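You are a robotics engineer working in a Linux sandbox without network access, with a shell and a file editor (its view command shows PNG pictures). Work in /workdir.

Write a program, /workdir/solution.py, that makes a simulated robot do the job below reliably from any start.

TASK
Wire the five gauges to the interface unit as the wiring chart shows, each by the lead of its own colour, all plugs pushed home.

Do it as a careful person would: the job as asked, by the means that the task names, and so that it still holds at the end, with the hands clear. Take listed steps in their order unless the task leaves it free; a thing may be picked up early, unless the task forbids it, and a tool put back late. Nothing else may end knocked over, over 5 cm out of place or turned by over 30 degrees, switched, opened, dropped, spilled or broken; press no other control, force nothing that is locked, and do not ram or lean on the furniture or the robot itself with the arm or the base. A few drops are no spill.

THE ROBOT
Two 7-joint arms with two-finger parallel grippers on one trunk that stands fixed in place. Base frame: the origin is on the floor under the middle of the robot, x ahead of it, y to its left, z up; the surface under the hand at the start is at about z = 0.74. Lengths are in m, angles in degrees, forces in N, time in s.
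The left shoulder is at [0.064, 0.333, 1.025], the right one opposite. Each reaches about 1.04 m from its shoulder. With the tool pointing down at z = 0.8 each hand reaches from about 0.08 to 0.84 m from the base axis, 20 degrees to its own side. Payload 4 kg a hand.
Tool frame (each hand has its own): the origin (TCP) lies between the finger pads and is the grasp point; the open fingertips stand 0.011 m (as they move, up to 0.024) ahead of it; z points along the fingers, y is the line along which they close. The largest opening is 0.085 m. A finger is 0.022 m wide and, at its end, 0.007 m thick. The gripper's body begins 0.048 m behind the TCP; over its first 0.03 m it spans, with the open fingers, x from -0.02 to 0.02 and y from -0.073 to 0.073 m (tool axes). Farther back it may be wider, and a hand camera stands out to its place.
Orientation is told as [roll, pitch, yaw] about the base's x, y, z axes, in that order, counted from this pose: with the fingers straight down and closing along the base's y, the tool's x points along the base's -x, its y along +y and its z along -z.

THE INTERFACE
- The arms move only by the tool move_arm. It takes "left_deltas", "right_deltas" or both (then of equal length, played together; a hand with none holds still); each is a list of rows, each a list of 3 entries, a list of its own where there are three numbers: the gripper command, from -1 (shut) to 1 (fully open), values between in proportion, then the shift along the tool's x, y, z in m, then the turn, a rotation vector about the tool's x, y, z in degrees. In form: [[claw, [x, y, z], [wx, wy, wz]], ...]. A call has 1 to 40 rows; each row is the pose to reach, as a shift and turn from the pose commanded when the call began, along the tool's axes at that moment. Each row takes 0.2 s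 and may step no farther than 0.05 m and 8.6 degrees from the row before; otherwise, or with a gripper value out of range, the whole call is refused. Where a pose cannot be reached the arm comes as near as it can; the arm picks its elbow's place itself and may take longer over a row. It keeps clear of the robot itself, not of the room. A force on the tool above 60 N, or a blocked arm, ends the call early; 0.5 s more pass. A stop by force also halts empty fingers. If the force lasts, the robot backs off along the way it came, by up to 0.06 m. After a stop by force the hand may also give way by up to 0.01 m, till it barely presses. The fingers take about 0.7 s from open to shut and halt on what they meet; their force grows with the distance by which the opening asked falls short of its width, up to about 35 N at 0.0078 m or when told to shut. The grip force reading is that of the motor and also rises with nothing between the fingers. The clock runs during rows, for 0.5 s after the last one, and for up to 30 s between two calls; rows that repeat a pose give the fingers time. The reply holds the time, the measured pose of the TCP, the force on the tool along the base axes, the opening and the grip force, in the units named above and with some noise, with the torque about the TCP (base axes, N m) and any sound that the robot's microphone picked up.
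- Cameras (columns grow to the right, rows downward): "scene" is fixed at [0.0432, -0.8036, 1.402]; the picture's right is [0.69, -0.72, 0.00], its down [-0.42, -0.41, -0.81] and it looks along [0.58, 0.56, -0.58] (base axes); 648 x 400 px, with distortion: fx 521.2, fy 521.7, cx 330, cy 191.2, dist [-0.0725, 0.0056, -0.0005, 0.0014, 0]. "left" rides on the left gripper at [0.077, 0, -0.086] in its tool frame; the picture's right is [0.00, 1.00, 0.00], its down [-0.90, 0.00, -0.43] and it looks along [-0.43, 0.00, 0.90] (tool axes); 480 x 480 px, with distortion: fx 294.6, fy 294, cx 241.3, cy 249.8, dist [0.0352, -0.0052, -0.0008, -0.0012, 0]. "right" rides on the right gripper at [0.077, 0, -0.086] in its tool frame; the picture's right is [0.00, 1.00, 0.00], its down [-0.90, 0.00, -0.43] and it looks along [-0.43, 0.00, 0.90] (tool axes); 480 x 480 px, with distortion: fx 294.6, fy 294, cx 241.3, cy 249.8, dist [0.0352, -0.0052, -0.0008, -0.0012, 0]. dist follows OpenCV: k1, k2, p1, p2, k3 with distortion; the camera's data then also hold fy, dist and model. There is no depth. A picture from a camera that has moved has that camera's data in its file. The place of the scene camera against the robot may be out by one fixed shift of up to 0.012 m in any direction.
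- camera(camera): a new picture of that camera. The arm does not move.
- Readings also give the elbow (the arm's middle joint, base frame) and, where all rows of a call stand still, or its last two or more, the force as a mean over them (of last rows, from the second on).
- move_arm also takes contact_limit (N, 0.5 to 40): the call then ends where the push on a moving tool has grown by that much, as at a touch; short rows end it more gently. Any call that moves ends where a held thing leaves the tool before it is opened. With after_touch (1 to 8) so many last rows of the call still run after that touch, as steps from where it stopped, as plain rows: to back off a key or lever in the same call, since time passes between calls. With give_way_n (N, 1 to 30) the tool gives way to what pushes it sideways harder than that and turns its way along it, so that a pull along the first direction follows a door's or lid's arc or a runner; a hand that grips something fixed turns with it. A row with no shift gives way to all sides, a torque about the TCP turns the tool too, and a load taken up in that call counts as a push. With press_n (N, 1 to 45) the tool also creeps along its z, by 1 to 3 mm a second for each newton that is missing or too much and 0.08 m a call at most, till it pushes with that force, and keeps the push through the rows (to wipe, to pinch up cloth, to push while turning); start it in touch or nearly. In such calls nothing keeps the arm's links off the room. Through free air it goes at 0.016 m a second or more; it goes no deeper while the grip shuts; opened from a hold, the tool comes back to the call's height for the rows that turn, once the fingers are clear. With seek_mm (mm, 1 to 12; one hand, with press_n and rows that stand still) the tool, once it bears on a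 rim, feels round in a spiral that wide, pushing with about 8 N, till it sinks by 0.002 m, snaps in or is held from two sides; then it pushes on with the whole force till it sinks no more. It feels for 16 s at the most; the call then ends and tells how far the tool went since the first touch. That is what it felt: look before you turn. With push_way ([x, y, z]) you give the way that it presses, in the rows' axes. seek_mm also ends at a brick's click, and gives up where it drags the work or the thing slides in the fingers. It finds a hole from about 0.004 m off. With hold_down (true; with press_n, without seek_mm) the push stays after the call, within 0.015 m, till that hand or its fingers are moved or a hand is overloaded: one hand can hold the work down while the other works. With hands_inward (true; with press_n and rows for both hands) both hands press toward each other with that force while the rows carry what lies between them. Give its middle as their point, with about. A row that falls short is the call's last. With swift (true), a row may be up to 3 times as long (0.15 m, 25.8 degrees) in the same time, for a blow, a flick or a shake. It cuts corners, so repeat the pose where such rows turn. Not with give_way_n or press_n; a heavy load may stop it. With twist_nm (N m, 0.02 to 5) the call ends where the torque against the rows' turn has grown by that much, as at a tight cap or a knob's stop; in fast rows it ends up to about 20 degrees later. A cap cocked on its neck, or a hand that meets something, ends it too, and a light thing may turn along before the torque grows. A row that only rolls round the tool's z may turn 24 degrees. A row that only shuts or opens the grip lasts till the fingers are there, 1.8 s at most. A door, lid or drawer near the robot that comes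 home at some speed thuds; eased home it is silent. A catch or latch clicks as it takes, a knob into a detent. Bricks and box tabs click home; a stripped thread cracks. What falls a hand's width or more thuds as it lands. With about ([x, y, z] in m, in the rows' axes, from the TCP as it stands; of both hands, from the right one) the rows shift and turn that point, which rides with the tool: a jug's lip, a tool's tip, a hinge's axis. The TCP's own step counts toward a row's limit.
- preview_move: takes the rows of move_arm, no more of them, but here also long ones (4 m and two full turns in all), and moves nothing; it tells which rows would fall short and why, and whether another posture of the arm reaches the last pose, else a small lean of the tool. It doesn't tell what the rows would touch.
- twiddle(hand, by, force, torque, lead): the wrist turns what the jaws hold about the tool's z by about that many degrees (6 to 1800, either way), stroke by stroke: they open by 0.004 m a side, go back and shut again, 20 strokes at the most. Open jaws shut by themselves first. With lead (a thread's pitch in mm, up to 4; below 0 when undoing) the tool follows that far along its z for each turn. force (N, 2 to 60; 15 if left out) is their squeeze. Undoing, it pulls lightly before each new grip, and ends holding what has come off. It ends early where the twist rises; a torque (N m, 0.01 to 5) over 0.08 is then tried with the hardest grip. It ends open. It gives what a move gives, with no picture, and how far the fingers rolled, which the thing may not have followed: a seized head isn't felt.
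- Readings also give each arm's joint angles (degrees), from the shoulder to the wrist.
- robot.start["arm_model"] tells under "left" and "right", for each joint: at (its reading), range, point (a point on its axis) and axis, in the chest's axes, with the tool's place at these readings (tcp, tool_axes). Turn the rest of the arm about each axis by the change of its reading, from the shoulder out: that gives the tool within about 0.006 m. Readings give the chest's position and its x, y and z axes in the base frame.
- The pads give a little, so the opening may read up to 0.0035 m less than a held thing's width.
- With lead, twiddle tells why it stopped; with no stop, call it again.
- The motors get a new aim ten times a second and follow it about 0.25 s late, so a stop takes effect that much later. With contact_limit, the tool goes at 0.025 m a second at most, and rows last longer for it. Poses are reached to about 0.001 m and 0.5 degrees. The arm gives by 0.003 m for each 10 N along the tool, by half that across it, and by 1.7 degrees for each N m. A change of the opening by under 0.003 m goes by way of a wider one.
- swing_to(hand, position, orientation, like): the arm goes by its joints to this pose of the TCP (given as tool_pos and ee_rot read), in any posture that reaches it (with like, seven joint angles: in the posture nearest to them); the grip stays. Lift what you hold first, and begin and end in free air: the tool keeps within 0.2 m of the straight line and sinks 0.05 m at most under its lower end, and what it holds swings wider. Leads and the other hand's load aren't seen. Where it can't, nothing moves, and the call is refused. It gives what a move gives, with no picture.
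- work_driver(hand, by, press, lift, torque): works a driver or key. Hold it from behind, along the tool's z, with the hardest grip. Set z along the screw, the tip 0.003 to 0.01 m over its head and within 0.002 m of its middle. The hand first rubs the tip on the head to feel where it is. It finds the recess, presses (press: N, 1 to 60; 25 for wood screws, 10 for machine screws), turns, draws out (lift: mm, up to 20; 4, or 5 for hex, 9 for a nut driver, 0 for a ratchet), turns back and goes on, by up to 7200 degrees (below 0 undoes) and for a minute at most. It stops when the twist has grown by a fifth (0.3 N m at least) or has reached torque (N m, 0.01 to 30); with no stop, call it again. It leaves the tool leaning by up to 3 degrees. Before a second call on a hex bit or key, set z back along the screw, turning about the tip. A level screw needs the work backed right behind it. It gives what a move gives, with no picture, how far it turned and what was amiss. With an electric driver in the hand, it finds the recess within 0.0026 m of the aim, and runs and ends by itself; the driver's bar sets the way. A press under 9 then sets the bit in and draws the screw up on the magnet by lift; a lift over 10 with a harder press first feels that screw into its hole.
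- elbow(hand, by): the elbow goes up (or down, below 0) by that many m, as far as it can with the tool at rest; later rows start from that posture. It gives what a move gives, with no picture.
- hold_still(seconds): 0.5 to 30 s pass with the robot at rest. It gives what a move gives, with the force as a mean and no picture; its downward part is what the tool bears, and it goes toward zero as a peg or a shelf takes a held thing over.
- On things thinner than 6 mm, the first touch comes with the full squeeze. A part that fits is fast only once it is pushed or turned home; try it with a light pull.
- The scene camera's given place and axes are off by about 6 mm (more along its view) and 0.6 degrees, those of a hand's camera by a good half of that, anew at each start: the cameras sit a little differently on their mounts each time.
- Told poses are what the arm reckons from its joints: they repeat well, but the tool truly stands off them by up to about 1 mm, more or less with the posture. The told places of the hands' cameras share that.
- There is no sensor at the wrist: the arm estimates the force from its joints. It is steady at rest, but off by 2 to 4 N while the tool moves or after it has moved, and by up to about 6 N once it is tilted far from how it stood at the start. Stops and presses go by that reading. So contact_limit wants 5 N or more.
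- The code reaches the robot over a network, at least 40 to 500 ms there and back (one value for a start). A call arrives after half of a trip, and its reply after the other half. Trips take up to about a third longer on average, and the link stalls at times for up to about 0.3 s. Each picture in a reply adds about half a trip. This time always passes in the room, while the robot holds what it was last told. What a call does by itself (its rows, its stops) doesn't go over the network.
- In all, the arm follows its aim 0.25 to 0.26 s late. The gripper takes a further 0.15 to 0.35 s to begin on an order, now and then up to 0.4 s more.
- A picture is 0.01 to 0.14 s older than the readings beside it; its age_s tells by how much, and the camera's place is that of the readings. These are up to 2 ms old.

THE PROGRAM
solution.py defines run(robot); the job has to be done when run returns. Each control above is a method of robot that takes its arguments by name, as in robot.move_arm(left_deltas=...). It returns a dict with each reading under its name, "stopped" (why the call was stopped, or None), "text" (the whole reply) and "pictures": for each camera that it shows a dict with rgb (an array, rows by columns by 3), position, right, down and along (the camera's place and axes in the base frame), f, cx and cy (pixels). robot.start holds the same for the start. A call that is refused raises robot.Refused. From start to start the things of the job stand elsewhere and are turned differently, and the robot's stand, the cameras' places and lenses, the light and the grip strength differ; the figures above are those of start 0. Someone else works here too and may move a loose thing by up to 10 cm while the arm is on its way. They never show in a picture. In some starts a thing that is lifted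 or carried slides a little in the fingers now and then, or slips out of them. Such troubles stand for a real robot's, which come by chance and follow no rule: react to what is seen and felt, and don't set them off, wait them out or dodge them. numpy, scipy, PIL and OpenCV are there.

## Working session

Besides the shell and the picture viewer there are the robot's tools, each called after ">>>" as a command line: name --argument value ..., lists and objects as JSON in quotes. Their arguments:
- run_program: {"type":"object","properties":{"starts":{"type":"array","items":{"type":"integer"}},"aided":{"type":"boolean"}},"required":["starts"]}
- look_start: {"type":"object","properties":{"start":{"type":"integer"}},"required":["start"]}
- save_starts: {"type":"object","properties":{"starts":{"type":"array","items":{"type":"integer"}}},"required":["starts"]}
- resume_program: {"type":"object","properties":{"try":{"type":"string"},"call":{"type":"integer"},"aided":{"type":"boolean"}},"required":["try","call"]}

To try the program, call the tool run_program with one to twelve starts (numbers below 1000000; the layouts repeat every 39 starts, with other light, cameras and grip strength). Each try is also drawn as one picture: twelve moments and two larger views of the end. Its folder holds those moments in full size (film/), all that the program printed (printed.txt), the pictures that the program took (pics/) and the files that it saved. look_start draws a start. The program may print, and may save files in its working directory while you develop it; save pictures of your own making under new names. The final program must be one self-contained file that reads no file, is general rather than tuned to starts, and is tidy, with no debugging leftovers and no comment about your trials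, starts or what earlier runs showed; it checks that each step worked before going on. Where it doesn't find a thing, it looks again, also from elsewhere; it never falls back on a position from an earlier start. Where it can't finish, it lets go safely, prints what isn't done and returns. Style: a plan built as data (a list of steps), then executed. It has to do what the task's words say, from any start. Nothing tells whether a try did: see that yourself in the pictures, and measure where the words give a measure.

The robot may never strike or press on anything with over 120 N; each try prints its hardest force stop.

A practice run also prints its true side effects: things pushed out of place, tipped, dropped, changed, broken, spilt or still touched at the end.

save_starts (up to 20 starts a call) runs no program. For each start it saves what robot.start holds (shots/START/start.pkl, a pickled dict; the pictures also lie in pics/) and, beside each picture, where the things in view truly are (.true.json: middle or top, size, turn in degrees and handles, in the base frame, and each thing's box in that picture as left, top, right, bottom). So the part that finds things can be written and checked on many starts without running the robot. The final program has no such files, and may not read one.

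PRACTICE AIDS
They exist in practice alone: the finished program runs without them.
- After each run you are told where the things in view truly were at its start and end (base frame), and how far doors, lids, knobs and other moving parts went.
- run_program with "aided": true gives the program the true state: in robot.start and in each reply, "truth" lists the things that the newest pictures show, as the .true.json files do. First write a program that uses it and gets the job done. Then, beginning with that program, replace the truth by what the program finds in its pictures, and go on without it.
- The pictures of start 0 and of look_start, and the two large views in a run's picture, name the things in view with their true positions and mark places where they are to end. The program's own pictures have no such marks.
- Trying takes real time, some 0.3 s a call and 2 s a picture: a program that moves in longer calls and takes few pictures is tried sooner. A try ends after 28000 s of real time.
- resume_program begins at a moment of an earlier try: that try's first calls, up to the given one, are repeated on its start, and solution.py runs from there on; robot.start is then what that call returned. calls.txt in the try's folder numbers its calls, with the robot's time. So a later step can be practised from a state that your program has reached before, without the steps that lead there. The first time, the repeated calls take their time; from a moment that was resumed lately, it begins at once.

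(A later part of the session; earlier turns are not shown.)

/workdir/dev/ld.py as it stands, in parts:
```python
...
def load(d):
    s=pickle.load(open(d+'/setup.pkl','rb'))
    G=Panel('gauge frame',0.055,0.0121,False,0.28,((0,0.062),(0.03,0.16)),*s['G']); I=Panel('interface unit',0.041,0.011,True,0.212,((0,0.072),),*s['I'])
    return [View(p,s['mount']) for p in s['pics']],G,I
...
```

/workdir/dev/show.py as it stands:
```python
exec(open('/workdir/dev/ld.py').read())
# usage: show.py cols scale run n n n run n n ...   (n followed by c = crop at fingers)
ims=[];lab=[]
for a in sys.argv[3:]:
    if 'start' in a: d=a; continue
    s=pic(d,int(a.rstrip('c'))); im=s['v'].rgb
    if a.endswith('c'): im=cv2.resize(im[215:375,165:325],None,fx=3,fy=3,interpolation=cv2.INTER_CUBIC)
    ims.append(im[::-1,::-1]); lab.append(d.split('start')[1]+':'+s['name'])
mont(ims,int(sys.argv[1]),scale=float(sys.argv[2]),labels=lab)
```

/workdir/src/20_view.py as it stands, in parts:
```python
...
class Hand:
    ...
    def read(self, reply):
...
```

```bash
cd /workdir; ls runs/012_start25 | head -20; grep -v "^#" runs/012_start25/log.txt | grep -v TRUE | cut -c1-220 | head -150
```

```text
calls.txt
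film
film.png
log.txt
p000_sight_fingers.pkl
p001_find_boxes.pkl
p002_find_boxes.pkl
p003_find_boxes.pkl
p004_find_boxes.pkl
p005_find_boxes.pkl
p006_find_boxes.pkl
p007_find_boxes.pkl
p008_read_wiring.pkl
p009_map_bench.pkl
p010_map_bench.pkl
p011_map_bench.pkl
p012_connect.pkl
p013_pick_up.pkl
p014_sight_held.pkl
p015_sight_held.pkl
  > finger_sighting 248.972982316833
  > calibrate (0.04, array([-0.004 , -0.0008, -0.0006,  0.0092,  0.0055, -0.0032]), [(array([ 0.7095, -0.2726,  0.7743]), 1.3), (array([ 0.7141, -0.547 ,  0.7739]), 0.1)], 0.74)
  > calibrate (0.08, array([-0.004 ,  0.0003,  0.002 ,  0.012 ,  0.0062, -0.0051]), [(array([ 0.7114, -0.2725,  0.7727]), 1.4), (array([ 0.7166, -0.5469,  0.7723]), 0.4)], 0.74)
  > calibrate (0.16, array([-0.0041,  0.0015,  0.0007,  0.0109,  0.0075,  0.0005]), [(array([ 0.7116, -0.2719,  0.7751]), 1.2), (array([ 0.7159, -0.5462,  0.7735]), 0.2)], 0.74)
  > calibrate (0.2, array([-0.0043,  0.001 ,  0.001 ,  0.0101,  0.008 , -0.0043]), [(array([ 0.7117, -0.2722,  0.7745]), 1.5), (array([ 0.7174, -0.5467,  0.7736]), 0.5)], 0.74)
  > calibrate (0.21, array([-0.0041,  0.0011,  0.0005,  0.0094,  0.0069, -0.0037]), [(array([ 0.7116, -0.2723,  0.7749]), 1.4), (array([ 0.7167, -0.5473,  0.7744]), 0.2)], 0.74)
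  > calibrate (0.18, array([-0.0041,  0.0009,  0.0007,  0.0092,  0.0068, -0.0039]), [(array([ 0.7116, -0.2723,  0.7746]), 1.4), (array([ 0.7167, -0.5473,  0.7743]), 0.2)], 0.74)
  > read_chart {'red': 1, 'green': 0, 'blue': 3, 'yellow': 4, 'white': 2}
  > calibrate (0.18, array([-0.0041, -0.0001,  0.0015,  0.01  ,  0.0065, -0.0046]), [(array([ 0.7116, -0.2724,  0.7731]), 1.5), (array([ 0.7166, -0.5474,  0.7729]), 0.2)], 0.7389)
  > survey [(rG, red[ 0.6274 -0.2831  0.7459] y7.4 p0.0 s0.32, 2.5), (rI, red[ 0.6175 -0.3256  0.7459] y-1.2 p0.0 s0.42, 0.0), (gG, green[ 0.6686 -0.4497  0.7459] y-4.6 p0.0 s0.36, 0.0), (gI, green[ 0.664  -0.5017  0.745
  > plan [wG, bI, wI, gI, rI, yG, yI, gG, rG, bG]
== connect wG
  > fit_plug white[ 0.6135 -0.3941  0.7459] y-27.2 p0.0 s0.51
  > size_up (white[ 0.6135 -0.3941  0.7459] y-27.2 p0.0 s0.51, GRASP[ 0.6063 -0.3904  0.7666] y-27 w0.024 e[0. 0.] body1 rev0 c0.00)
  > fit_plug white[ 0.6139 -0.3938  0.7459] y-26.7 p0.0 s0.50
  > fit_plug white[ 0.6147 -0.3942  0.7453] y-26.8 p-0.0 s0.41
  > sight_held (array([-3.3,  0.1, 22.7]), 15.0)
  > fit_for True
  > fit_plug white[ 0.6782 -0.3836  0.8154] y1.3 p0.6 s0.49
  > sight_held (array([-3. ,  0.1, 22.5]), 14.5)
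  > check_panel (array([0., 0.]), 0.22757700085639954)
  > fit_for True
  > push True
== inspect wG
  > check_panel (array([0.0002, 0.0002]), 0.21070857346057892)
  > fit_plug white[ 0.7016 -0.383   0.7731] y1.0 p0.0 s0.43
  > standing_out -0.0010457142857142414
  > inspect None
  > connect None
== connect bI
  > fit_plug blue[ 0.6596 -0.6069  0.7459] y20.8 p0.0 s0.40
  > size_up (blue[ 0.6596 -0.6069  0.7459] y20.8 p0.0 s0.40, GRASP[ 0.6522 -0.6097  0.7666] y21 w0.024 e[0. 0.] body1 rev0 c0.00)
  > fit_plug blue[ 0.6606 -0.6065  0.7459] y20.7 p0.0 s0.36
  > fit_plug blue[ 0.6611 -0.6072  0.7459] y20.8 p0.6 s0.36
  > sight_held (array([-2.5,  0. , 22.6]), 14.5)
  > fit_for True
  > fit_plug blue[ 0.6805 -0.5889  0.8152] y0.3 p-1.5 s0.40
  > sight_held (array([-2.2, -0. , 22.4]), 16.1)
  > check_panel (array([0., 0.]), 0.5327065587043762)
  > fit_for True
  > push True
== inspect bI
  > check_panel (array([-0.0002, -0.0002]), 0.6045721173286438)
  > fit_plug blue[ 0.7035 -0.5886  0.7729] y0.2 p0.0 s0.44
  > standing_out -0.00098249999999997
  > inspect None
  > connect None
== connect wI
  > fit_plug white[ 0.5925 -0.4435  0.7459] y-10.8 p0.0 s0.52
  > size_up (white[ 0.5925 -0.4435  0.7459] y-10.8 p0.0 s0.52, GRASP[ 0.5846 -0.442   0.7666] y-11 w0.024 e[ 0. 15.] body1 rev0 c1.05)
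  > fit_plug white[ 0.5932 -0.4435  0.7459] y-10.8 p0.0 s0.50
  > fit_plug white[ 0.5927 -0.4447  0.7473] y-11.1 p0.0 s0.43
  > sight_held (array([-0.7, -0. , 22.9]), 15.0)
  > fit_for True
  > fit_plug white[ 0.6803 -0.5475  0.8152] y0.2 p-0.9 s0.42
  > sight_held (array([ 0.1,  0. , 22.4]), 16.0)
  > check_panel (array([0.0002, 0.    ]), 0.48669689893722534)
  > fit_for True
  > push True
== inspect wI
  > check_panel (array([ 0.0002, -0.0002]), 0.5660258531570435)
  > fit_plug white[ 0.7024 -0.5477  0.7729] y0.4 p0.0 s0.52
  > standing_out -5.99999999999782e-05
  > inspect None
  > connect None
== connect gI
  > fit_plug green[ 0.6639 -0.5014  0.7459] y-4.9 p0.0 s0.37
  > size_up (green[ 0.6639 -0.5014  0.7459] y-4.9 p0.0 s0.37, GRASP[ 0.6559 -0.5007  0.7666] y-5 w0.024 e[0. 0.] body1 rev0 c0.00)
  > fit_plug green[ 0.6649 -0.5013  0.7459] y-5.2 p0.0 s0.33
  > fit_plug green[ 0.6655 -0.501   0.7454] y-5.4 p-1.1 s0.34
  > sight_held (array([-2.3,  0.1, 22.5]), 16.1)
  > fit_for True
  > fit_plug green[ 0.6809 -0.4656  0.8147] y0.2 p0.5 s0.41
  > sight_held (array([-2.4,  0.1, 22.5]), 15.6)
  > check_panel (array([0., 0.]), 0.3235667943954468)
  > fit_for True
  > push True
== inspect gI
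  > check_panel (array([0.0002, 0.    ]), 0.42756834626197815)
  > fit_plug green[ 0.7038 -0.4656  0.7729] y0.5 p0.0 s0.42
  > standing_out -0.0014464285714285415
  > inspect None
  > connect None
== connect rI
  > fit_plug red[ 0.6217 -0.3328  0.7459] y28.8 p0.0 s0.41
  > size_up (red[ 0.6217 -0.3328  0.7459] y28.8 p0.0 s0.41, GRASP[ 0.6146 -0.3367  0.7666] y29 w0.024 e[0. 0.] body1 rev0 c0.00)
  > fit_plug red[ 0.6224 -0.3318  0.7459] y29.5 p0.0 s0.39
  > fit_plug red[ 0.6226 -0.3321  0.7457] y29.3 p-1.1 s0.39
  > sight_held (array([-2.4,  0.1, 22.5]), 16.1)
  > fit_for True
  > fit_plug red[ 0.681  -0.5066  0.8149] y-0.1 p0.7 s0.43
  > sight_held (array([-2.7,  0.1, 22.6]), 15.6)
  > check_panel (array([0.0002, 0.    ]), 0.40850499272346497)
  > fit_for True
  > push True
== inspect rI
  > check_panel (array([0., 0.]), 0.4822653830051422)
  > fit_plug red[ 0.7036 -0.5064  0.7729] y0.5 p0.0 s0.45
  > standing_out -0.0011057142857143364
  > inspect None
  > connect None
== connect yG
  !! connect the plug is no longer where it lay
  > survey [(rG, red[ 0.6304 -0.2798  0.7459] y26.0 p0.0 s0.41, 1.8), (gG, green[ 0.6759 -0.451   0.7459] y-21.7 p0.0 s0.37, 2.6), (bG, blue[ 0.645  -0.5553  0.7459] y5.7 p0.0 s0.42, 1.5), (yG, yellow[ 0.5838 -0.2147  0.
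  > plan [yG, yI, rG, bG, gG]
== connect yG
  > fit_plug yellow[ 0.5842 -0.2148  0.7459] y63.4 p0.0 s0.49
  > size_up (yellow[ 0.5842 -0.2148  0.7459] y63.4 p0.0 s0.49, GRASP[ 0.5807 -0.222   0.7666] y63 w0.024 e[0. 0.] body1 rev0 c0.00)
  > fit_plug yellow[ 0.5849 -0.2142  0.7459] y63.6 p0.0 s0.43
  > fit_plug yellow[ 0.5858 -0.2147  0.7459] y63.4 p-0.1 s0.44
  > sight_held (array([-2.7,  0.1, 22.6]), 15.0)
  > fit_for True
  > fit_plug yellow[ 0.6776 -0.3288  0.8154] y1.6 p1.5 s0.47
  > sight_held (array([-2.8, -0. , 22.5]), 13.4)
  > check_panel (array([-0.0005,  0.0005]), 0.20990581810474396)
  > fit_for True
  > push True
== inspect yG
  > check_panel (array([0.0003, 0.0005]), 0.19789379835128784)
  > fit_plug yellow[ 0.7002 -0.3278  0.7731] y1.8 p0.0 s0.46
  > standing_out -0.0007957142857142665
  > inspect None
  > connect None
== connect yI
  > fit_plug yellow[ 0.6145 -0.2495  0.7459] y63.4 p0.0 s0.49
  > size_up (yellow[ 0.6145 -0.2495  0.7459] y63.4 p0.0 s0.49, GRASP[ 0.6109 -0.2567  0.7666] y63 w0.024 e[10.  0.] body1 rev0 c0.53)
  > fit_plug yellow[ 0.615  -0.2482  0.7459] y62.9 p0.0 s0.43
  > fit_plug yellow[ 0.6166 -0.2479  0.7454] y62.8 p-2.1 s0.46
  > sight_held (array([-3.3,  0.1, 22.7]), 17.2)
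  > fit_for True
  > fit_plug yellow[ 0.6802 -0.6288  0.8147] y0.2 p2.5 s0.46
  > sight_held (array([-2.7,  0.1, 22.4]), 14.7)
  > check_panel (array([ 0.    , -0.0003]), 0.2883947491645813)
  > fit_for True
  > push True
== inspect yI
  > check_panel (array([ 0.    , -0.0002]), 0.35698261857032776)
  > fit_plug yellow[ 0.7036 -0.6294  0.7729] y0.0 p0.0 s0.52
  > standing_out -0.0009632142857143771
  > inspect None
  > connect None
== connect rG
  > fit_plug red[ 0.6312 -0.2803  0.7459] y36.8 p0.0 s0.41
  > size_up (red[ 0.6312 -0.2803  0.7459] y36.8 p0.0 s0.41, GRASP[ 0.6248 -0.2851  0.7666] y37 w0.024 e[0. 0.] body1 rev0 c0.00)
  > fit_plug red[ 0.6317 -0.2795  0.7459] y37.2 p0.0 s0.38
  > fit_plug red[ 0.6325 -0.2795  0.7456] y37.0 p-0.5 s0.37
  > sight_held (array([-2.9,  0.1, 22.6]), 15.5)
  > fit_for True
  > fit_plug red[ 0.6731 -0.1634  0.8148] y1.5 p1.5 s0.40
  > sight_held (array([-3.1,  0. , 22.6]), 13.9)
```

```bash
cd /workdir && grep -n "check_panel\|^==\|!!" runs/012_start25/log.txt | sed -n 36,70p | cut -c1-120; grep -n "check_panel\|^==\|!!" runs/012_start32/log.txt | cut -c1-110 | awk '!/array\(\[ ?-?0\.(000[0-9])? *, +-?0\.(000[0-9])? *\]/' | head -40
```

```text
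435:  > check_panel (array([-0.001 ,  0.0008]), 0.1720726042985916)
444:== inspect bG
449:  > check_panel (array([-0.0003,  0.0012]), 0.15464092791080475)
454:== connect gG
472:  !! connect the plug had to be moved to a better place first
480:== connect gG
497:  !! connect the plug had to be moved to a better place first
505:== connect gG
522:  !! connect the plug had to be moved to a better place first
530:== connect gG
553:  > check_panel (array([-0.0003,  0.0003]), 0.2253778874874115)
562:== inspect gG
567:  > check_panel (array([-0.0003,  0.001 ]), 0.20635059475898743)
572:== inspect yI
576:  > check_panel (array([-0.0098, -0.006 ]), 0.060322705656290054)
582:  !! inspect the socket is empty
591:== connect yI
594:  !! connect the plug is no longer where it lay
601:== connect yI
618:  !! connect the plug had to be moved to a better place first
626:== connect yI
649:  > check_panel (array([ 0.0032, -0.001 ]), 0.07661574333906174)
652:  !! connect the arm fell short
662:== connect yI
685:  > check_panel (array([ 0.0042, -0.002 ]), 0.06533828377723694)
688:  !! connect the arm fell short
698:== connect yI
701:  !! connect the plug is no longer where it lay
708:== connect yI
711:  !! connect the plug is no longer where it lay
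718:== connect yI
721:  !! connect the plug is no longer where it lay
728:== connect yI
751:  > check_panel (array([ 0.012 , -0.0007]), 0.07498399168252945)
754:  !! connect the arm fell short
43:== connect gG
76:== inspect gG
86:== connect gI
120:== inspect gI
130:== connect bI
164:== inspect bI
174:== connect rI
215:== inspect rI
219:  > check_panel (array([-0.0025,  0.0073]), 0.2935440242290497)
224:== connect rG
262:== inspect rG
272:== connect bG
310:== inspect bG
320:== connect wI
348:  > check_panel (array([-0.0028,  0.0025]), 0.2740248739719391)
359:== inspect wI
363:  > check_panel (array([-0.0027,  0.0028]), 0.29318028688430786)
368:== connect wG
402:== inspect wG
412:== connect yG
436:  > check_panel (array([-0.012 , -0.0105]), 0.08891072869300842)
446:== inspect yG
451:  > check_panel (array([-0.001 ,  0.0005]), 0.13993148505687714)
456:== connect yI
484:  > check_panel (array([-0.003,  0.006]), 0.22564777731895447)
497:== inspect yI
501:  > check_panel (array([0.001, 0.013]), 0.419585257768631)
520:  > check_panel (array([0.0038, 0.0143]), 0.1966678947210312)
525:== inspect yI
528:  > check_panel (array([0.0038, 0.0143]), 0.19554390013217926)
534:  !! inspect the socket is empty
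549:== inspect bI
552:  > check_panel (array([0.0038, 0.0135]), 0.21240802109241486)
558:  !! inspect the socket is empty
573:== inspect wI
576:  > check_panel (array([0.004, 0.014]), 0.20870782434940338)
582:  !! inspect the socket is empty
597:== inspect rI
600:  > check_panel (array([0.0037, 0.0138]), 0.19981804490089417)
606:  !! inspect the socket is empty
```

View /workdir/runs/012_start25/film.png

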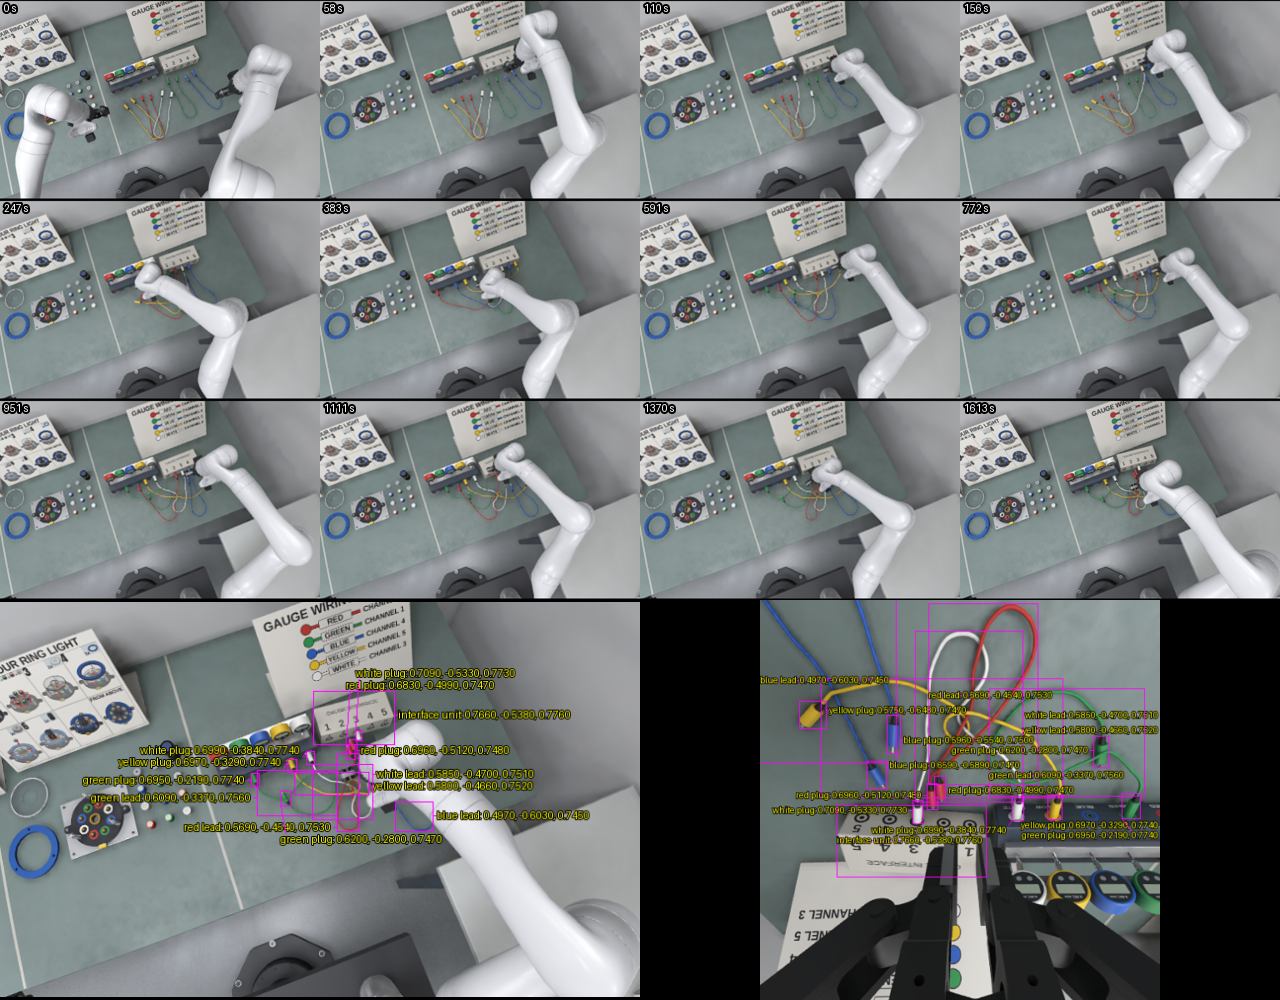

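```bash
cd /workdir && cat > dev/box.py <<'E'
exec(open('/workdir/dev/ld.py').read())
for d in sys.argv[1:]:
    last={}
    for f in sorted(glob.glob('/workdir/runs/%s/p*.pkl'%d)):
        s=pickle.load(open(f,'rb'))
        for t in s['truth'] or []:
            if 'plug' in t['name'] or 'lead' in t['name']: continue
            k=(tuple(t.get('centre',t.get('top',[]))),t.get('yaw'))
            if t['name'] in last and last[t['name']]!=k or t['name'] not in last and 'interface' in t['name']: print(d,f.split('/')[-1],t['name'],k)
            last[t['name']]=k
E
python3 dev/box.py 012_start25 012_start32 012_start0 012_start3 012_start8 012_start12 | head -60; sed -n 530,582p runs/012_start25/log.txt | cut -c1-200
```

```text
012_start25 p005_find_boxes.pkl interface unit ((0.756, -0.548, 0.776), -90.0)
012_start25 p065_map_bench.pkl interface unit ((0.738, -0.538, 0.776), -94.0)
012_start25 p068_map_bench.pkl interface unit ((0.73, -0.536, 0.776), -89.0)
012_start25 p082_map_bench.pkl interface unit ((0.725, -0.537, 0.776), -92.0)
012_start25 p086_sight_held.pkl interface unit ((0.728, -0.537, 0.776), -90.0)
012_start25 p107_sight_held.pkl interface unit ((0.728, -0.537, 0.776), -89.0)
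012_start25 p109_map_bench.pkl interface unit ((0.729, -0.537, 0.776), -89.0)
012_start25 p127_map_bench.pkl interface unit ((0.73, -0.537, 0.776), -89.0)
012_start25 p141_map_bench.pkl interface unit ((0.73, -0.538, 0.776), -89.0)
012_start25 p145_map_bench.pkl interface unit ((0.731, -0.538, 0.776), -88.0)
012_start25 p149_map_bench.pkl interface unit ((0.731, -0.538, 0.776), -87.0)
012_start25 p164_lay_down.pkl interface unit ((0.738, -0.539, 0.776), -84.0)
012_start25 p192_lay_down.pkl interface unit ((0.746, -0.538, 0.776), -87.0)
012_start25 p199_lay_down.pkl interface unit ((0.754, -0.538, 0.776), -90.0)
012_start25 p218_standing_out.pkl interface unit ((0.76, -0.538, 0.776), -92.0)
012_start25 p225_standing_out.pkl interface unit ((0.766, -0.538, 0.776), -95.0)
012_start32 p005_find_boxes.pkl interface unit ((0.656, -0.498, 0.776), -90.0)
012_start32 p031_standing_out.pkl interface unit ((0.663, -0.498, 0.776), -93.0)
012_start32 p061_standing_out.pkl interface unit ((0.67, -0.499, 0.776), -89.0)
012_start32 p062_standing_out.pkl interface unit ((0.678, -0.497, 0.776), -84.0)
012_start32 p089_map_bench.pkl interface unit ((0.679, -0.497, 0.776), -84.0)
012_start0 p000_sight_fingers.pkl interface unit ((0.756, -0.448, 0.776), -90.0)
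012_start3 p000_sight_fingers.pkl interface unit ((0.696, -0.429, 0.776), -90.0)
012_start8 p000_sight_fingers.pkl interface unit ((0.645, -0.441, 0.776), -87.0)
012_start8 p124_standing_out.pkl interface unit ((0.646, -0.441, 0.776), -86.0)
012_start12 p005_find_boxes.pkl interface unit ((0.746, -0.491, 0.776), -89.0)
== connect gG
#288 connect t=454.0 [0.7084, -0.4309, 0.9402] [-0.1, -3.9, -0.1] F [2.1, 0.7, 0.2] o 0.0851   J -25 58 -52 46 -138 -85 -10
#289 PIC 69 connect
  > fit_plug green[ 0.6598 -0.432   0.7459] y8.3 p0.0 s0.37
  > size_up (green[ 0.6598 -0.432   0.7459] y8.3 p0.0 s0.37, GRASP[ 0.6519 -0.4331  0.7666] y8 w0.024 e[0. 0.] body1 rev0 c0.00)
#290 pick_up t=456.0 [0.6372, -0.4326, 0.9276] [-0.1, -15.3, 8.5] F [0.0, 0.2, 1.9] o 0.0244   J -44 47 -58 84 -136 -58 -12
#291 pick_up t=457.4 [0.6527, -0.4326, 0.8262] [0.1, -15.1, 8.4] F [-0.3, 2.2, 0.6] o 0.0244   J -40 55 -51 86 -129 -47 -17
#292 PIC 70 pick_up
      TRUE green plug [0.657, -0.432, 0.747] 9.0 90 in hand [16.4 -0.2 77.6]
  > fit_plug green[ 0.6605 -0.4319  0.7459] y8.5 p0.0 s0.33
#293 pick_up t=458.7 [0.6526, -0.4327, 0.8164] [0.1, -15.1, 8.4] F [0.5, 0.1, 1.1] o 0.0244   J -40 56 -50 87 -128 -46 -17
#294 pick_up t=462.9 [0.6528, -0.4329, 0.7667] [0.1, -15.1, 8.4] F [0.9, 0.6, 1.1] o 0.0244   J -38 60 -47 88 -123 -41 -21
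#295 pick_up t=464.2 [0.6528, -0.433, 0.7666] [0.1, -15.1, 8.4] F [0.9, 0.6, 1.2] o 0.0135   J -38 60 -47 88 -123 -41 -21
#296 PIC 71 sight_held
      TRUE green plug [0.658, -0.433, 0.747] 8.0 90 in hand [ 0.1 -0.8 20.3]
  > fit_plug green[ 0.6613 -0.4319  0.7455] y8.4 p-0.5 s0.33
  > sight_held (array([-2.9,  0.1, 22.6]), 15.6)
  > fit_for True
#297 carry t=469.5 [0.6656, -0.2181, 0.8359] [0.1, -15.4, 1.3] F [1.0, 0.1, 1.2] o 0.0135   J -12 52 -45 84 -127 -49 -48
#298 PIC 72 sight_held
      TRUE green plug [0.671, -0.219, 0.816] 1.0 90 in hand [ 0.1 -1.1 20.6]
  > fit_plug green[ 0.6742 -0.218   0.8151] y1.3 p0.4 s0.35
  > sight_held (array([-2.8,  0.1, 22.5]), 15.1)
  > check_panel (array([-0.0003,  0.0003]), 0.2253778874874115)
  > fit_for True
#299 insert t=471.8 [0.6688, -0.2185, 0.7947] [0.1, -15.4, 1.3] F [1.1, -0.5, 0.1] o 0.0135   J -11 56 -42 85 -124 -45 -50
#300 push t=474.2 [0.6829, -0.2176, 0.7939] [-0.1, -14.8, 1.3] F [-4.9, 0.5, 0.9] o 0.0135   J -10 57 -42 81 -125 -48 -48
#301 push t=475.9 [0.6876, -0.2177, 0.7939] [-0.1, -14.4, 1.4] F [-8.8, 0.8, 3.4] o 0.0135   J -10 58 -43 79 -126 -48 -47
#302 push t=477.3 [0.69, -0.2177, 0.794] [-0.2, -14.2, 1.4] F [-15.4, -1.5, 6.3] o 0.0135  snap J -10 58 -43 78 -126 -49 -46
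#303 push t=478.4 [0.6898, -0.2177, 0.7937] [-0.1, -14.8, 1.3] F [-3.5, -1.2, 3.2] o 0.0135   J -10 58 -42 79 -125 -48 -47
  > push True
#304 let_go t=480.5 [0.6898, -0.2177, 0.7937] [-0.1, -14.8, 1.2] F [0.4, 0.5, 2.6] o 0.0238   J -10 58 -42 79 -126 -48 -47
== inspect gG
#305 standing_out t=481.5 [0.6896, -0.2176, 0.8284] [0.0, -15.2, 1.3] F [0.7, 0.1, -0.2] o 0.0238   J -11 55 -44 79 -128 -51 -45
#306 standing_out t=482.7 [0.6769, -0.2179, 0.8586] [0.0, -15.2, 1.3] F [0.0, -0.3, -0.5] o 0.0238   J -12 52 -46 80 -129 -53 -44
#307 PIC 73 standing_out
      TRUE green plug [0.695, -0.219, 0.774] 1.0 89 in hand [ 4.7 -1.5 86.4]
  > check_panel (array([-0.0003,  0.001 ]), 0.20635059475898743)
  > fit_plug green[ 0.6973 -0.2176  0.7731] y1.3 p0.0 s0.36
  > standing_out -0.00010571428571420124
  > inspect None
  > connect None
== inspect yI
#308 standing_out t=486.2 [0.6833, -0.6294, 0.8585] [0.1, -14.9, 0.5] F [1.9, -0.3, 1.2] o 0.0238   J -49 62 -54 60 -134 -62 4
#309 PIC 74 standing_out
      TRUE yellow plug [0.676, -0.619, 0.774] 1.0 90 in hand [28.7 10.3 79.8]
  > check_panel (array([-0.0098, -0.006 ]), 0.060322705656290054)
  > fit_plug yellow[ 0.709  -0.6262  0.7729] y-7.2 p0.0 s0.20
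  > standing_out None
#310 inspect t=487.5 [0.6914, -0.6293, 0.8369] [0.2, -14.9, 0.1] F [-5.5, 0.3, 8.7] o 0.0241   J -48 65 -52 59 -134 -61 4
#311 inspect t=488.8 [0.6916, -0.6294, 0.8369] [0.3, -14.7, 0.2] F [-1.9, -0.9, 3.6] o 0.0241 stopped in row 3 (right hand): the force on the tool changed by as much as was asked; the commanded pose n
#312 inspect t=490.0 [0.6933, -0.6287, 0.8376] [0.1, -15.3, 0.2] F [0.1, -0.1, 3.6] o 0.0   J -48 65 -53 59 -133 -60 4
  !! inspect the socket is empty
```

```bash
cd /workdir; sed -n 454,500p runs/012_start25/log.txt | cut -c1-190 | grep -v "TRUE"; python3 dev/show.py 3 0.9 012_start25 63 64 65 66 67 68
```

```text
== connect gG
#239 rise t=372.5 [0.6667, -0.273, 0.9393] [-0.1, -15.1, 1.5] F [-0.6, -0.1, -0.5] o 0.0238   J -21 46 -52 78 -135 -61 -35
#240 connect t=374.4 [0.7245, -0.4509, 0.9409] [0.0, -3.9, 0.0] F [0.2, 1.0, 1.2] o 0.0238   J -24 61 -50 38 -138 -88 -5
#241 PIC 60 connect
  > fit_plug green[ 0.6783 -0.4499  0.7459] y-24.6 p0.0 s0.38
  > size_up (green[ 0.6783 -0.4499  0.7459] y-24.6 p0.0 s0.38, GRASP[ 0.6454 -0.4367  0.7666] y-14 w0.016 e[0. 0.] body0 rev0 c2.98)
#242 pick_up t=376.6 [0.6298, -0.4371, 0.9267] [0.1, -15.4, -13.6] F [0.4, -0.1, -0.2] o 0.0155   J -39 42 -50 86 -137 -55 -36
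#243 pick_up t=378.0 [0.6456, -0.4362, 0.8263] [0.1, -14.9, -13.6] F [-0.4, 0.7, -1.6] o 0.0155   J -34 50 -43 89 -129 -44 -42
#244 pick_up t=379.1 [0.6449, -0.4361, 0.8166] [0.1, -15.0, -13.6] F [1.8, 1.5, 0.2] o 0.0155   J -34 51 -42 90 -128 -43 -43
#245 pick_up t=383.3 [0.6454, -0.4365, 0.7664] [0.1, -15.0, -13.6] F [1.0, 2.8, 1.4] o 0.0155   J -32 55 -38 91 -124 -37 -47
#246 pick_up t=384.6 [0.6456, -0.4363, 0.7688] [0.1, -15.2, -13.6] F [-0.4, 2.6, 3.7] o 0.0036   J -32 55 -38 91 -124 -37 -47
  > fit_for False
  > plan_shift [0.   0.03 0.  ]
#247 set_aside t=385.8 [0.6454, -0.4067, 0.7746] [0.0, -15.0, -13.6] F [1.3, 0.6, 1.0] o 0.0033   J -28 54 -37 92 -124 -38 -50
#248 set_aside t=386.6 [0.6453, -0.4064, 0.7746] [0.1, -15.0, -13.6] F [1.7, 0.7, 0.5] o 0.0033   J -28 54 -37 92 -124 -38 -50
#249 set_aside t=388.1 [0.6459, -0.4069, 0.7688] [0.1, -15.2, -13.6] F [2.7, 1.2, 1.8] o 0.0036   J -28 54 -37 92 -124 -37 -51
#250 let_go t=389.3 [0.6456, -0.4061, 0.7671] [0.1, -15.1, -13.6] F [2.3, -0.2, 0.0] o 0.0139   J -28 54 -36 92 -123 -37 -51
  > set_aside None
  !! connect the plug had to be moved to a better place first
#251 rise t=390.9 [0.6353, -0.4065, 0.9389] [0.1, -15.1, -13.7] F [-0.6, 0.2, 0.4] o 0.0139   J -35 41 -51 85 -137 -57 -38
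#252 map_bench t=392.8 [0.6004, -0.2349, 1.0131] [0.0, 0.1, 0.0] F [2.0, 0.6, -0.6] o 0.0851   J -14 44 -54 63 -146 -88 -32
#253 PIC 61 map_bench
#254 map_bench t=396.2 [0.5999, -0.5556, 1.0131] [0.0, 0.0, -0.1] F [0.3, 0.4, -0.5] o 0.0851   J -42 49 -54 53 -142 -92 2
#255 PIC 62 map_bench
  > survey [(gG, green[ 0.6823 -0.4146  0.7459] y-15.1 p0.0 s0.35, 3.1)]
  > plan [gG]
== connect gG
#256 connect t=399.2 [0.7308, -0.4138, 0.9396] [0.0, -3.6, 0.0] F [-1.1, -0.2, 1.9] o 0.0851   J -20 61 -50 38 -138 -88 -8
#257 PIC 63 connect
  > fit_plug green[ 0.6832 -0.4157  0.7459] y-14.6 p0.0 s0.37
  > size_up (green[ 0.6832 -0.4157  0.7459] y-14.6 p0.0 s0.37, GRASP[ 0.5853 -0.4161  0.7666] y1 w0.016 e[0. 0.] body0 rev0 c3.26)
#258 pick_up t=402.4 [0.5715, -0.4153, 0.9268] [0.0, -15.0, 1.3] F [2.7, 0.7, 0.0] o 0.0155   J -48 39 -59 98 -137 -51 -24
#259 pick_up t=404.5 [0.5856, -0.4162, 0.8269] [0.0, -15.0, 1.3] F [1.1, -0.3, 0.1] o 0.0155   J -41 47 -48 102 -126 -39 -33
#260 pick_up t=405.5 [0.5858, -0.4156, 0.8171] [0.0, -15.0, 1.3] F [1.9, -0.4, 1.1] o 0.0155   J -40 47 -47 102 -125 -37 -34
#261 pick_up t=409.8 [0.5856, -0.4161, 0.7669] [0.0, -15.0, 1.3] F [0.8, -0.4, 1.6] o 0.0155   J -36 51 -40 104 -119 -31 -39
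#262 pick_up t=411.2 [0.5856, -0.4161, 0.7669] [0.0, -15.0, 1.3] F [0.3, -0.1, 1.7] o 0.0026   J -36 51 -40 104 -119 -31 -39
  > fit_for False
  > plan_shift [-0.0566  0.0566  0.    ]
#263 set_aside t=413.2 [0.53, -0.3592, 0.7755] [0.0, -15.2, 1.3] F [4.2, 0.2, 2.0] o 0.0026   J -28 43 -34 116 -113 -23 -56
#264 set_aside t=414.0 [0.53, -0.3593, 0.7754] [0.0, -15.1, 1.3] F [4.0, 0.2, 2.1] o 0.0026   J -28 43 -34 116 -113 -23 -56
#265 set_aside t=415.4 [0.5304, -0.3594, 0.7687] [0.0, -15.2, 1.3] F [3.9, 1.2, 0.6] o 0.0026   J -28 44 -34 116 -110 -22 -58
#266 let_go t=416.7 [0.5296, -0.3598, 0.7678] [0.0, -15.3, 1.2] F [2.5, 1.6, 0.6] o 0.0119   J -28 44 -33 117 -110 -22 -59
  > set_aside None
  !! connect the plug had to be moved to a better place first
#267 rise t=418.5 [0.5186, -0.3593, 0.9391] [0.0, -15.1, 1.4] F [0.5, -0.6, 0.8] o 0.0129  pop, pop J -47 30 -61 108 -141 -47 -30
#268 map_bench t=420.4 [0.6005, -0.2357, 1.0135] [0.1, 0.0, 0.3] F [0.5, -0.2, 1.9] o 0.0848   J -14 44 -54 63 -146 -88 -32
#269 PIC 64 map_bench
```

View /workdir/v/m.png

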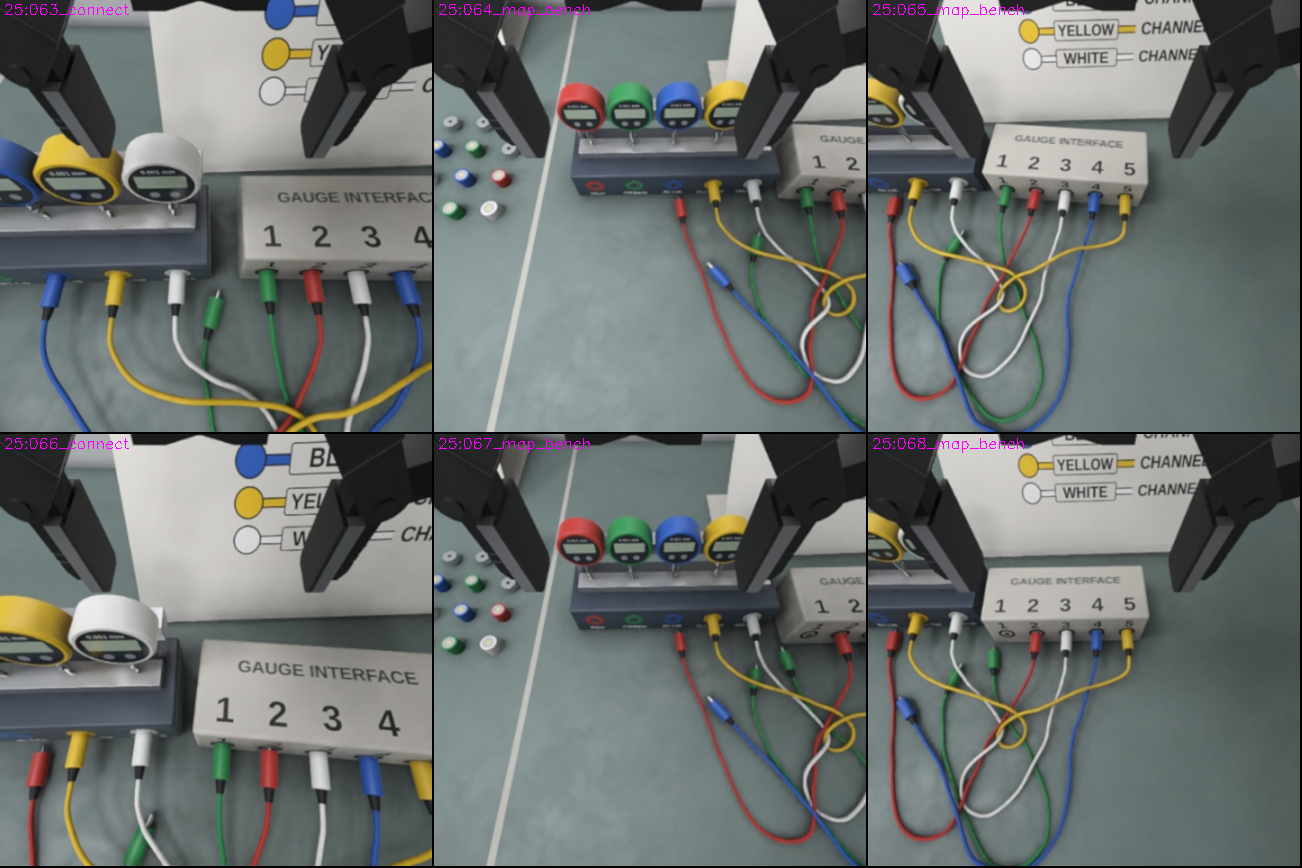

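```bash
cd /workdir && f=runs/012_start32/log.txt; (sed -n 196,222p $f; echo ...; sed -n 484,522p $f) | sed 's/ J .*//' | cut -c1-170; grep -c "pop" runs/012_*/log.txt
```

```text
  > fit_for True
#110 carry t=176.4 [0.5706, -0.4568, 0.8354] [-0.2, -15.5, 0.0] F [-0.5, 2.2, -0.1] o 0.0139  
#111 PIC 30 sight_held
      TRUE red plug [0.58, -0.457, 0.814] 0.0 92 in hand [-3.3 -0.1 23.1]
  > fit_plug red[ 0.579  -0.4569  0.8137] y-0.1 p8.6 s0.40
  > sight_held (array([-2.2,  0.1, 23.3]), 6.9)
  > check_panel (array([-0.0002, -0.0002]), 0.48695290088653564)
  > fit_for True
#112 insert t=178.7 [0.5737, -0.457, 0.7944] [0.0, -7.2, 0.0] F [0.0, 1.2, -0.9] o 0.0139  
#113 push t=181.3 [0.5856, -0.457, 0.7944] [0.0, -6.6, 0.0] F [-11.0, 1.3, 3.3] o 0.0139  
#114 push t=182.7 [0.5858, -0.4572, 0.7934] [-0.1, -5.9, 0.0] F [-17.2, 1.9, 4.2] o 0.0139  
#115 push t=183.9 [0.588, -0.4571, 0.7931] [0.0, -5.7, 0.1] F [-19.1, 2.8, 3.8] o 0.0139  
#116 push t=185.2 [0.5914, -0.4562, 0.7923] [0.1, -5.8, 0.2] F [-18.1, 2.8, 3.4] o 0.0139  
#117 push t=186.4 [0.5994, -0.4554, 0.7945] [0.1, -6.6, 0.2] F [-8.6, 3.6, 2.2] o 0.0139  
#118 push t=187.8 [0.6037, -0.4554, 0.7946] [0.2, -6.6, 0.2] F [-11.5, 4.8, 4.1] o 0.0139  snap
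#119 push t=189.0 [0.6045, -0.4553, 0.7947] [0.2, -6.2, 0.1] F [-15.8, 4.4, 5.1] o 0.0139  
#120 push t=190.0 [0.6042, -0.4552, 0.7944] [0.0, -7.0, 0.0] F [-3.3, 2.5, 0.0] o 0.0139  
  > push True
#121 let_go t=191.2 [0.6049, -0.4558, 0.7944] [0.0, -7.0, 0.0] F [0.3, 1.1, 0.6] o 0.0236  
== inspect rI
#122 standing_out t=192.0 [0.605, -0.4558, 0.8281] [0.0, -7.1, 0.0] F [0.7, 1.7, -0.8] o 0.0236  
#123 standing_out t=193.4 [0.5785, -0.4575, 0.8572] [0.2, -15.0, -0.1] F [-0.4, 2.0, -0.7] o 0.0236  
#124 PIC 31 standing_out
  > check_panel (array([-0.0025,  0.0073]), 0.2935440242290497)
  > fit_plug red[ 0.6076 -0.4546  0.7721] y-1.2 p0.0 s0.48
  > standing_out -0.0023024999999999443
  > inspect None
...
  > check_panel (array([-0.003,  0.006]), 0.22564777731895447)
  > fit_for True
#264 insert t=400.1 [0.5697, -0.5798, 0.793] [0.0, -14.4, -0.2] F [0.1, 2.1, 1.0] o 0.0139  
#265 push t=402.7 [0.5852, -0.5782, 0.7922] [0.2, -14.4, 0.1] F [-2.0, 5.5, -0.5] o 0.0139  
#266 push t=404.3 [0.5891, -0.5781, 0.7926] [0.2, -14.0, 0.1] F [-11.8, 5.9, 1.8] o 0.0139  
#267 push t=405.5 [0.5938, -0.579, 0.7925] [0.1, -14.1, 0.1] F [-10.1, 4.6, 2.1] o 0.0139  
#268 push t=406.7 [0.5962, -0.5794, 0.7923] [0.1, -14.0, 0.0] F [-12.5, 4.4, 2.1] o 0.0139  snap
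#269 push t=407.9 [0.5997, -0.5802, 0.7924] [0.0, -14.0, -0.1] F [-10.4, 3.0, 1.8] o 0.0139  
#270 push t=409.2 [0.6026, -0.5809, 0.7922] [0.0, -13.9, -0.1] F [-11.3, 3.6, 1.3] o 0.0139  
#271 push t=410.6 [0.6052, -0.5816, 0.7921] [-0.1, -13.8, -0.1] F [-12.9, 2.0, 1.8] o 0.0139  
#272 push t=411.6 [0.605, -0.5816, 0.7918] [-0.1, -14.4, 0.0] F [-4.2, 1.8, 0.8] o 0.0139  
  > push True
#273 let_go t=412.8 [0.6055, -0.5813, 0.792] [-0.1, -14.5, 0.0] F [0.4, 1.5, 0.8] o 0.0236  
== inspect yI
#274 standing_out t=413.6 [0.6051, -0.5819, 0.828] [-0.1, -14.5, -0.1] F [0.0, 1.5, -0.3] o 0.0236  
#275 standing_out t=414.9 [0.5781, -0.5802, 0.8571] [0.0, -15.1, 0.0] F [1.5, 1.9, -0.6] o 0.0236  
#276 PIC 61 standing_out
  > check_panel (array([0.001, 0.013]), 0.419585257768631)
  > fit_plug yellow[ 0.61   -0.5815  0.7721] y-0.3 p0.0 s0.35
  > standing_out 0.001020000000000007
#277 inspect t=416.2 [0.589, -0.5805, 0.8326] [0.0, -15.1, 0.0] F [0.7, 2.0, 0.7] o 0.0236  
#278 inspect t=419.8 [0.5892, -0.5801, 0.7925] [0.0, -15.1, 0.0] F [0.6, 1.6, 1.0] o 0.0236  
#279 inspect t=421.2 [0.589, -0.5809, 0.7925] [0.0, -15.1, -0.1] F [-1.0, 0.0, 0.8] o 0.0136  
#280 push t=422.2 [0.589, -0.5807, 0.7924] [-0.1, -15.2, -0.2] F [3.4, -1.3, 0.0] o 0.0136  
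#281 push t=423.8 [0.5893, -0.5809, 0.7927] [0.0, -14.4, -0.1] F [-12.6, 2.2, 3.6] o 0.0136  
#282 push t=425.2 [0.5927, -0.582, 0.7922] [0.0, -14.4, -0.2] F [-12.5, 1.4, 3.9] o 0.0136  
#283 push t=426.4 [0.5962, -0.5828, 0.792] [-0.1, -14.4, -0.3] F [-12.2, -1.7, 3.6] o 0.0139  
#284 push t=427.6 [0.599, -0.5831, 0.7921] [-0.2, -14.3, -0.3] F [-14.1, -0.5, 5.3] o 0.0139  
#285 push t=428.9 [0.6025, -0.5832, 0.7917] [-0.2, -14.4, -0.3] F [-11.7, -1.0, 2.6] o 0.0139  
#286 push t=430.1 [0.6057, -0.5833, 0.7918] [-0.2, -14.3, -0.2] F [-12.1, -0.7, 4.4] o 0.0139  
#287 push t=431.1 [0.6054, -0.5835, 0.7914] [-0.1, -14.9, -0.1] F [-1.5, -0.3, 0.6] o 0.0139  
  > push True
#288 let_go t=432.3 [0.6062, -0.583, 0.7916] [0.0, -14.9, -0.1] F [0.9, 2.0, 0.5] o 0.0236  
#289 standing_out t=433.3 [0.6066, -0.5831, 0.8275] [-0.1, -15.0, -0.1] F [0.2, 1.0, -0.5] o 0.0236  
#290 standing_out t=434.7 [0.5783, -0.5805, 0.8575] [-0.1, -15.0, -0.1] F [0.5, 2.0, -0.6] o 0.0236  
#291 PIC 62 standing_out
  > check_panel (array([0.0038, 0.0143]), 0.1966678947210312)
  > fit_plug yellow[ 0.5984 -0.5789  0.7721] y-7.5 p0.0 s0.24
  > standing_out None
runs/012_start0/log.txt:1
runs/012_start12/log.txt:0
runs/012_start25/log.txt:5
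runs/012_start3/log.txt:0
runs/012_start32/log.txt:0
runs/012_start8/log.txt:0
```

```bash
cd /workdir && for s in 3 0; do echo START $s; grep  "^==\|!!\|standing_out [-0N]\|PIC.*standing\|push [TF]\|pop" runs/012_start$s/log.txt | sed 's/ J .*//; s/  > standing_out/ out/; s/#[0-9]* PIC/ p/; s/ standing_out//' | cut -c1-60 | awk '{gsub(/^ +/,""); if ($1=="out") $2=sprintf("%.1f",$2*1000); printf "%s%s", ($1=="==" && $2=="connect")?"\n":" | ", $0}' | sed 's/== //g; s/inspect/i/g' | cut -c1-420 | head -22; echo; done
```

```text
START 3

connect rG | > push True | i rG | p 16 | out -0.9
connect wG | > push True | i wG | p 21 | out -1.0
connect gI | > push True | i gI | p 26 | out -0.8
connect wI | > push True | i wI | p 31 | out -0.8
connect bI | > push True | i bI | p 36 | out -0.5
connect yI | > push True | i yI | p 41 | out -1.2
connect bG | !! connect the plug is no longer where it lay
connect bG | > push True | i bG | p 52 | out -0.2
connect yG | > push True | i yG | p 57
connect gG | > push True | i gG | p 62 | out 0.5 | i yI | p 63 | out -1.1 | i bI | p 64 | out -0.8 | i wI | p 65 | out -0.7 | i rI | p 66 | out -4.2 | i gI | p 67 | out -0.7 | i wG | p 68 | out 0.5 | i yG | p 69 | out -0.2 | i bG | p 70 | out -0.1 | i gG | p 71 | out -0.0 | i rG | p 72 | out 3.6 | > push True | p 73 | out -9.9

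START 0

connect gI | > push True | i gI | p 16 | out -0.5
connect bI | > push True | i bI | p 21 | out -0.7
connect wI | > push True | i wI | p 26 | out -0.7
connect rI | > push True | i rI | p 31 | out -0.5
connect wG | > push True | i wG | p 36 | out -0.7
connect yG | > push True | i yG | p 41 | out -0.5
connect yI | !! connect the plug is no longer where it lay
connect bG | > push True | i bG | p 49 | out 1.4 | > push True | p 50 | out 1.0
connect yI | !! connect the plug had to be moved to a better place firs
connect yI | > push True | i yI | p 60 | out -1.1
connect rG | !! connect the plug is no longer where it lay
connect rG | > push True | i rG | p 68 | out -0.1
connect gG | #283 set_aside t=443.1 [0.6405, -0.3313, 0.7885] [-0.1, -14. | !! connect the plug had to be moved to a better place firs
connect gG | !! connect the plug had to be moved to a better place firs
connect gG | !! connect the fingers closed on nothing
connect gG | !! connect the fingers closed on nothing
connect gG | !! connect the fingers closed on nothing
connect gG | !! connect the fingers closed on nothing
connect gG | !! connect the fingers closed on nothing
connect gG | !! connect the fingers closed on nothing
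connect gG | !! connect the fingers closed on nothing | i yI | p 102 | out -1.3 | i bI | p 103 | out 0.4 | i wI | p 104 | out -0.9 | i rI | p 105 | out -0.3 | i gI | p 106 | out -4.3 | i wG | p 107 | out 0.2 | i yG | p 108 | out -0.5 | i bG | p 109 | out 0.9 | i gG | p 110 | out 0.0 | !! i the socket is empty | i rG | p 111 | out -0.1
```

```bash
cd /workdir && python3 dev/show.py 4 0.72 012_start3 10 11 66 72 012_start0 10 11 69 71; grep "> plan\|> survey" runs/012_start3/log.txt | cut -c1-700
```

```text
  > survey [(rG, red[ 0.5786 -0.1662  0.7456] y-5.7 p0.0 s0.49, 0.0), (rI, red[ 0.4384 -0.2002  0.7456] y-82.3 p0.0 s0.11, 1.4), (gG, green[ 0.5871 -0.3986  0.7456] y-3.5 p0.0 s0.40, 0.0), (gI, green[ 0.584  -0.4499  0.7456] y-3.2 p0.0 s0.41, 0.0), (bG, blue[ 0.6246 -0.5666  0.7456] y24.2 p0.0 s0.42, 0.0), (bI, blue[ 0.6465 -0.6135  0.7456] y24.9 p0.0 s0.42, 0.5), (yG, yellow[ 0.5053 -0.1398  0.7456] y-17.4 p0.0 s0.54, 1.1), (yI, yellow[ 0.4914 -0.1767  0.7456] y-7.8 p0.0 s0.54, 1.8), (wG, white[ 0.586  -0.2667  0.7456] y-33.2 p0.0 s0.56, 0.0), (wI, white[ 0.5568 -0.3113  0.7456] y-34.9 p0.0 s0.56, 0.0)]
  > plan [rG, wG, gI, wI, bI, yI, bG, yG, rI, gG]
  > survey [(gG, green[ 0.598  -0.3982  0.7456] y-42.8 p0.0 s0.43, 0.0), (bG, blue[ 0.6015 -0.5784  0.7456] y-36.5 p0.0 s0.44, 0.0), (yG, yellow[ 0.5127 -0.1356  0.7456] y66.8 p0.0 s0.52, 0.5)]
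  > plan [bG, yG, gG]
  > plan []
```

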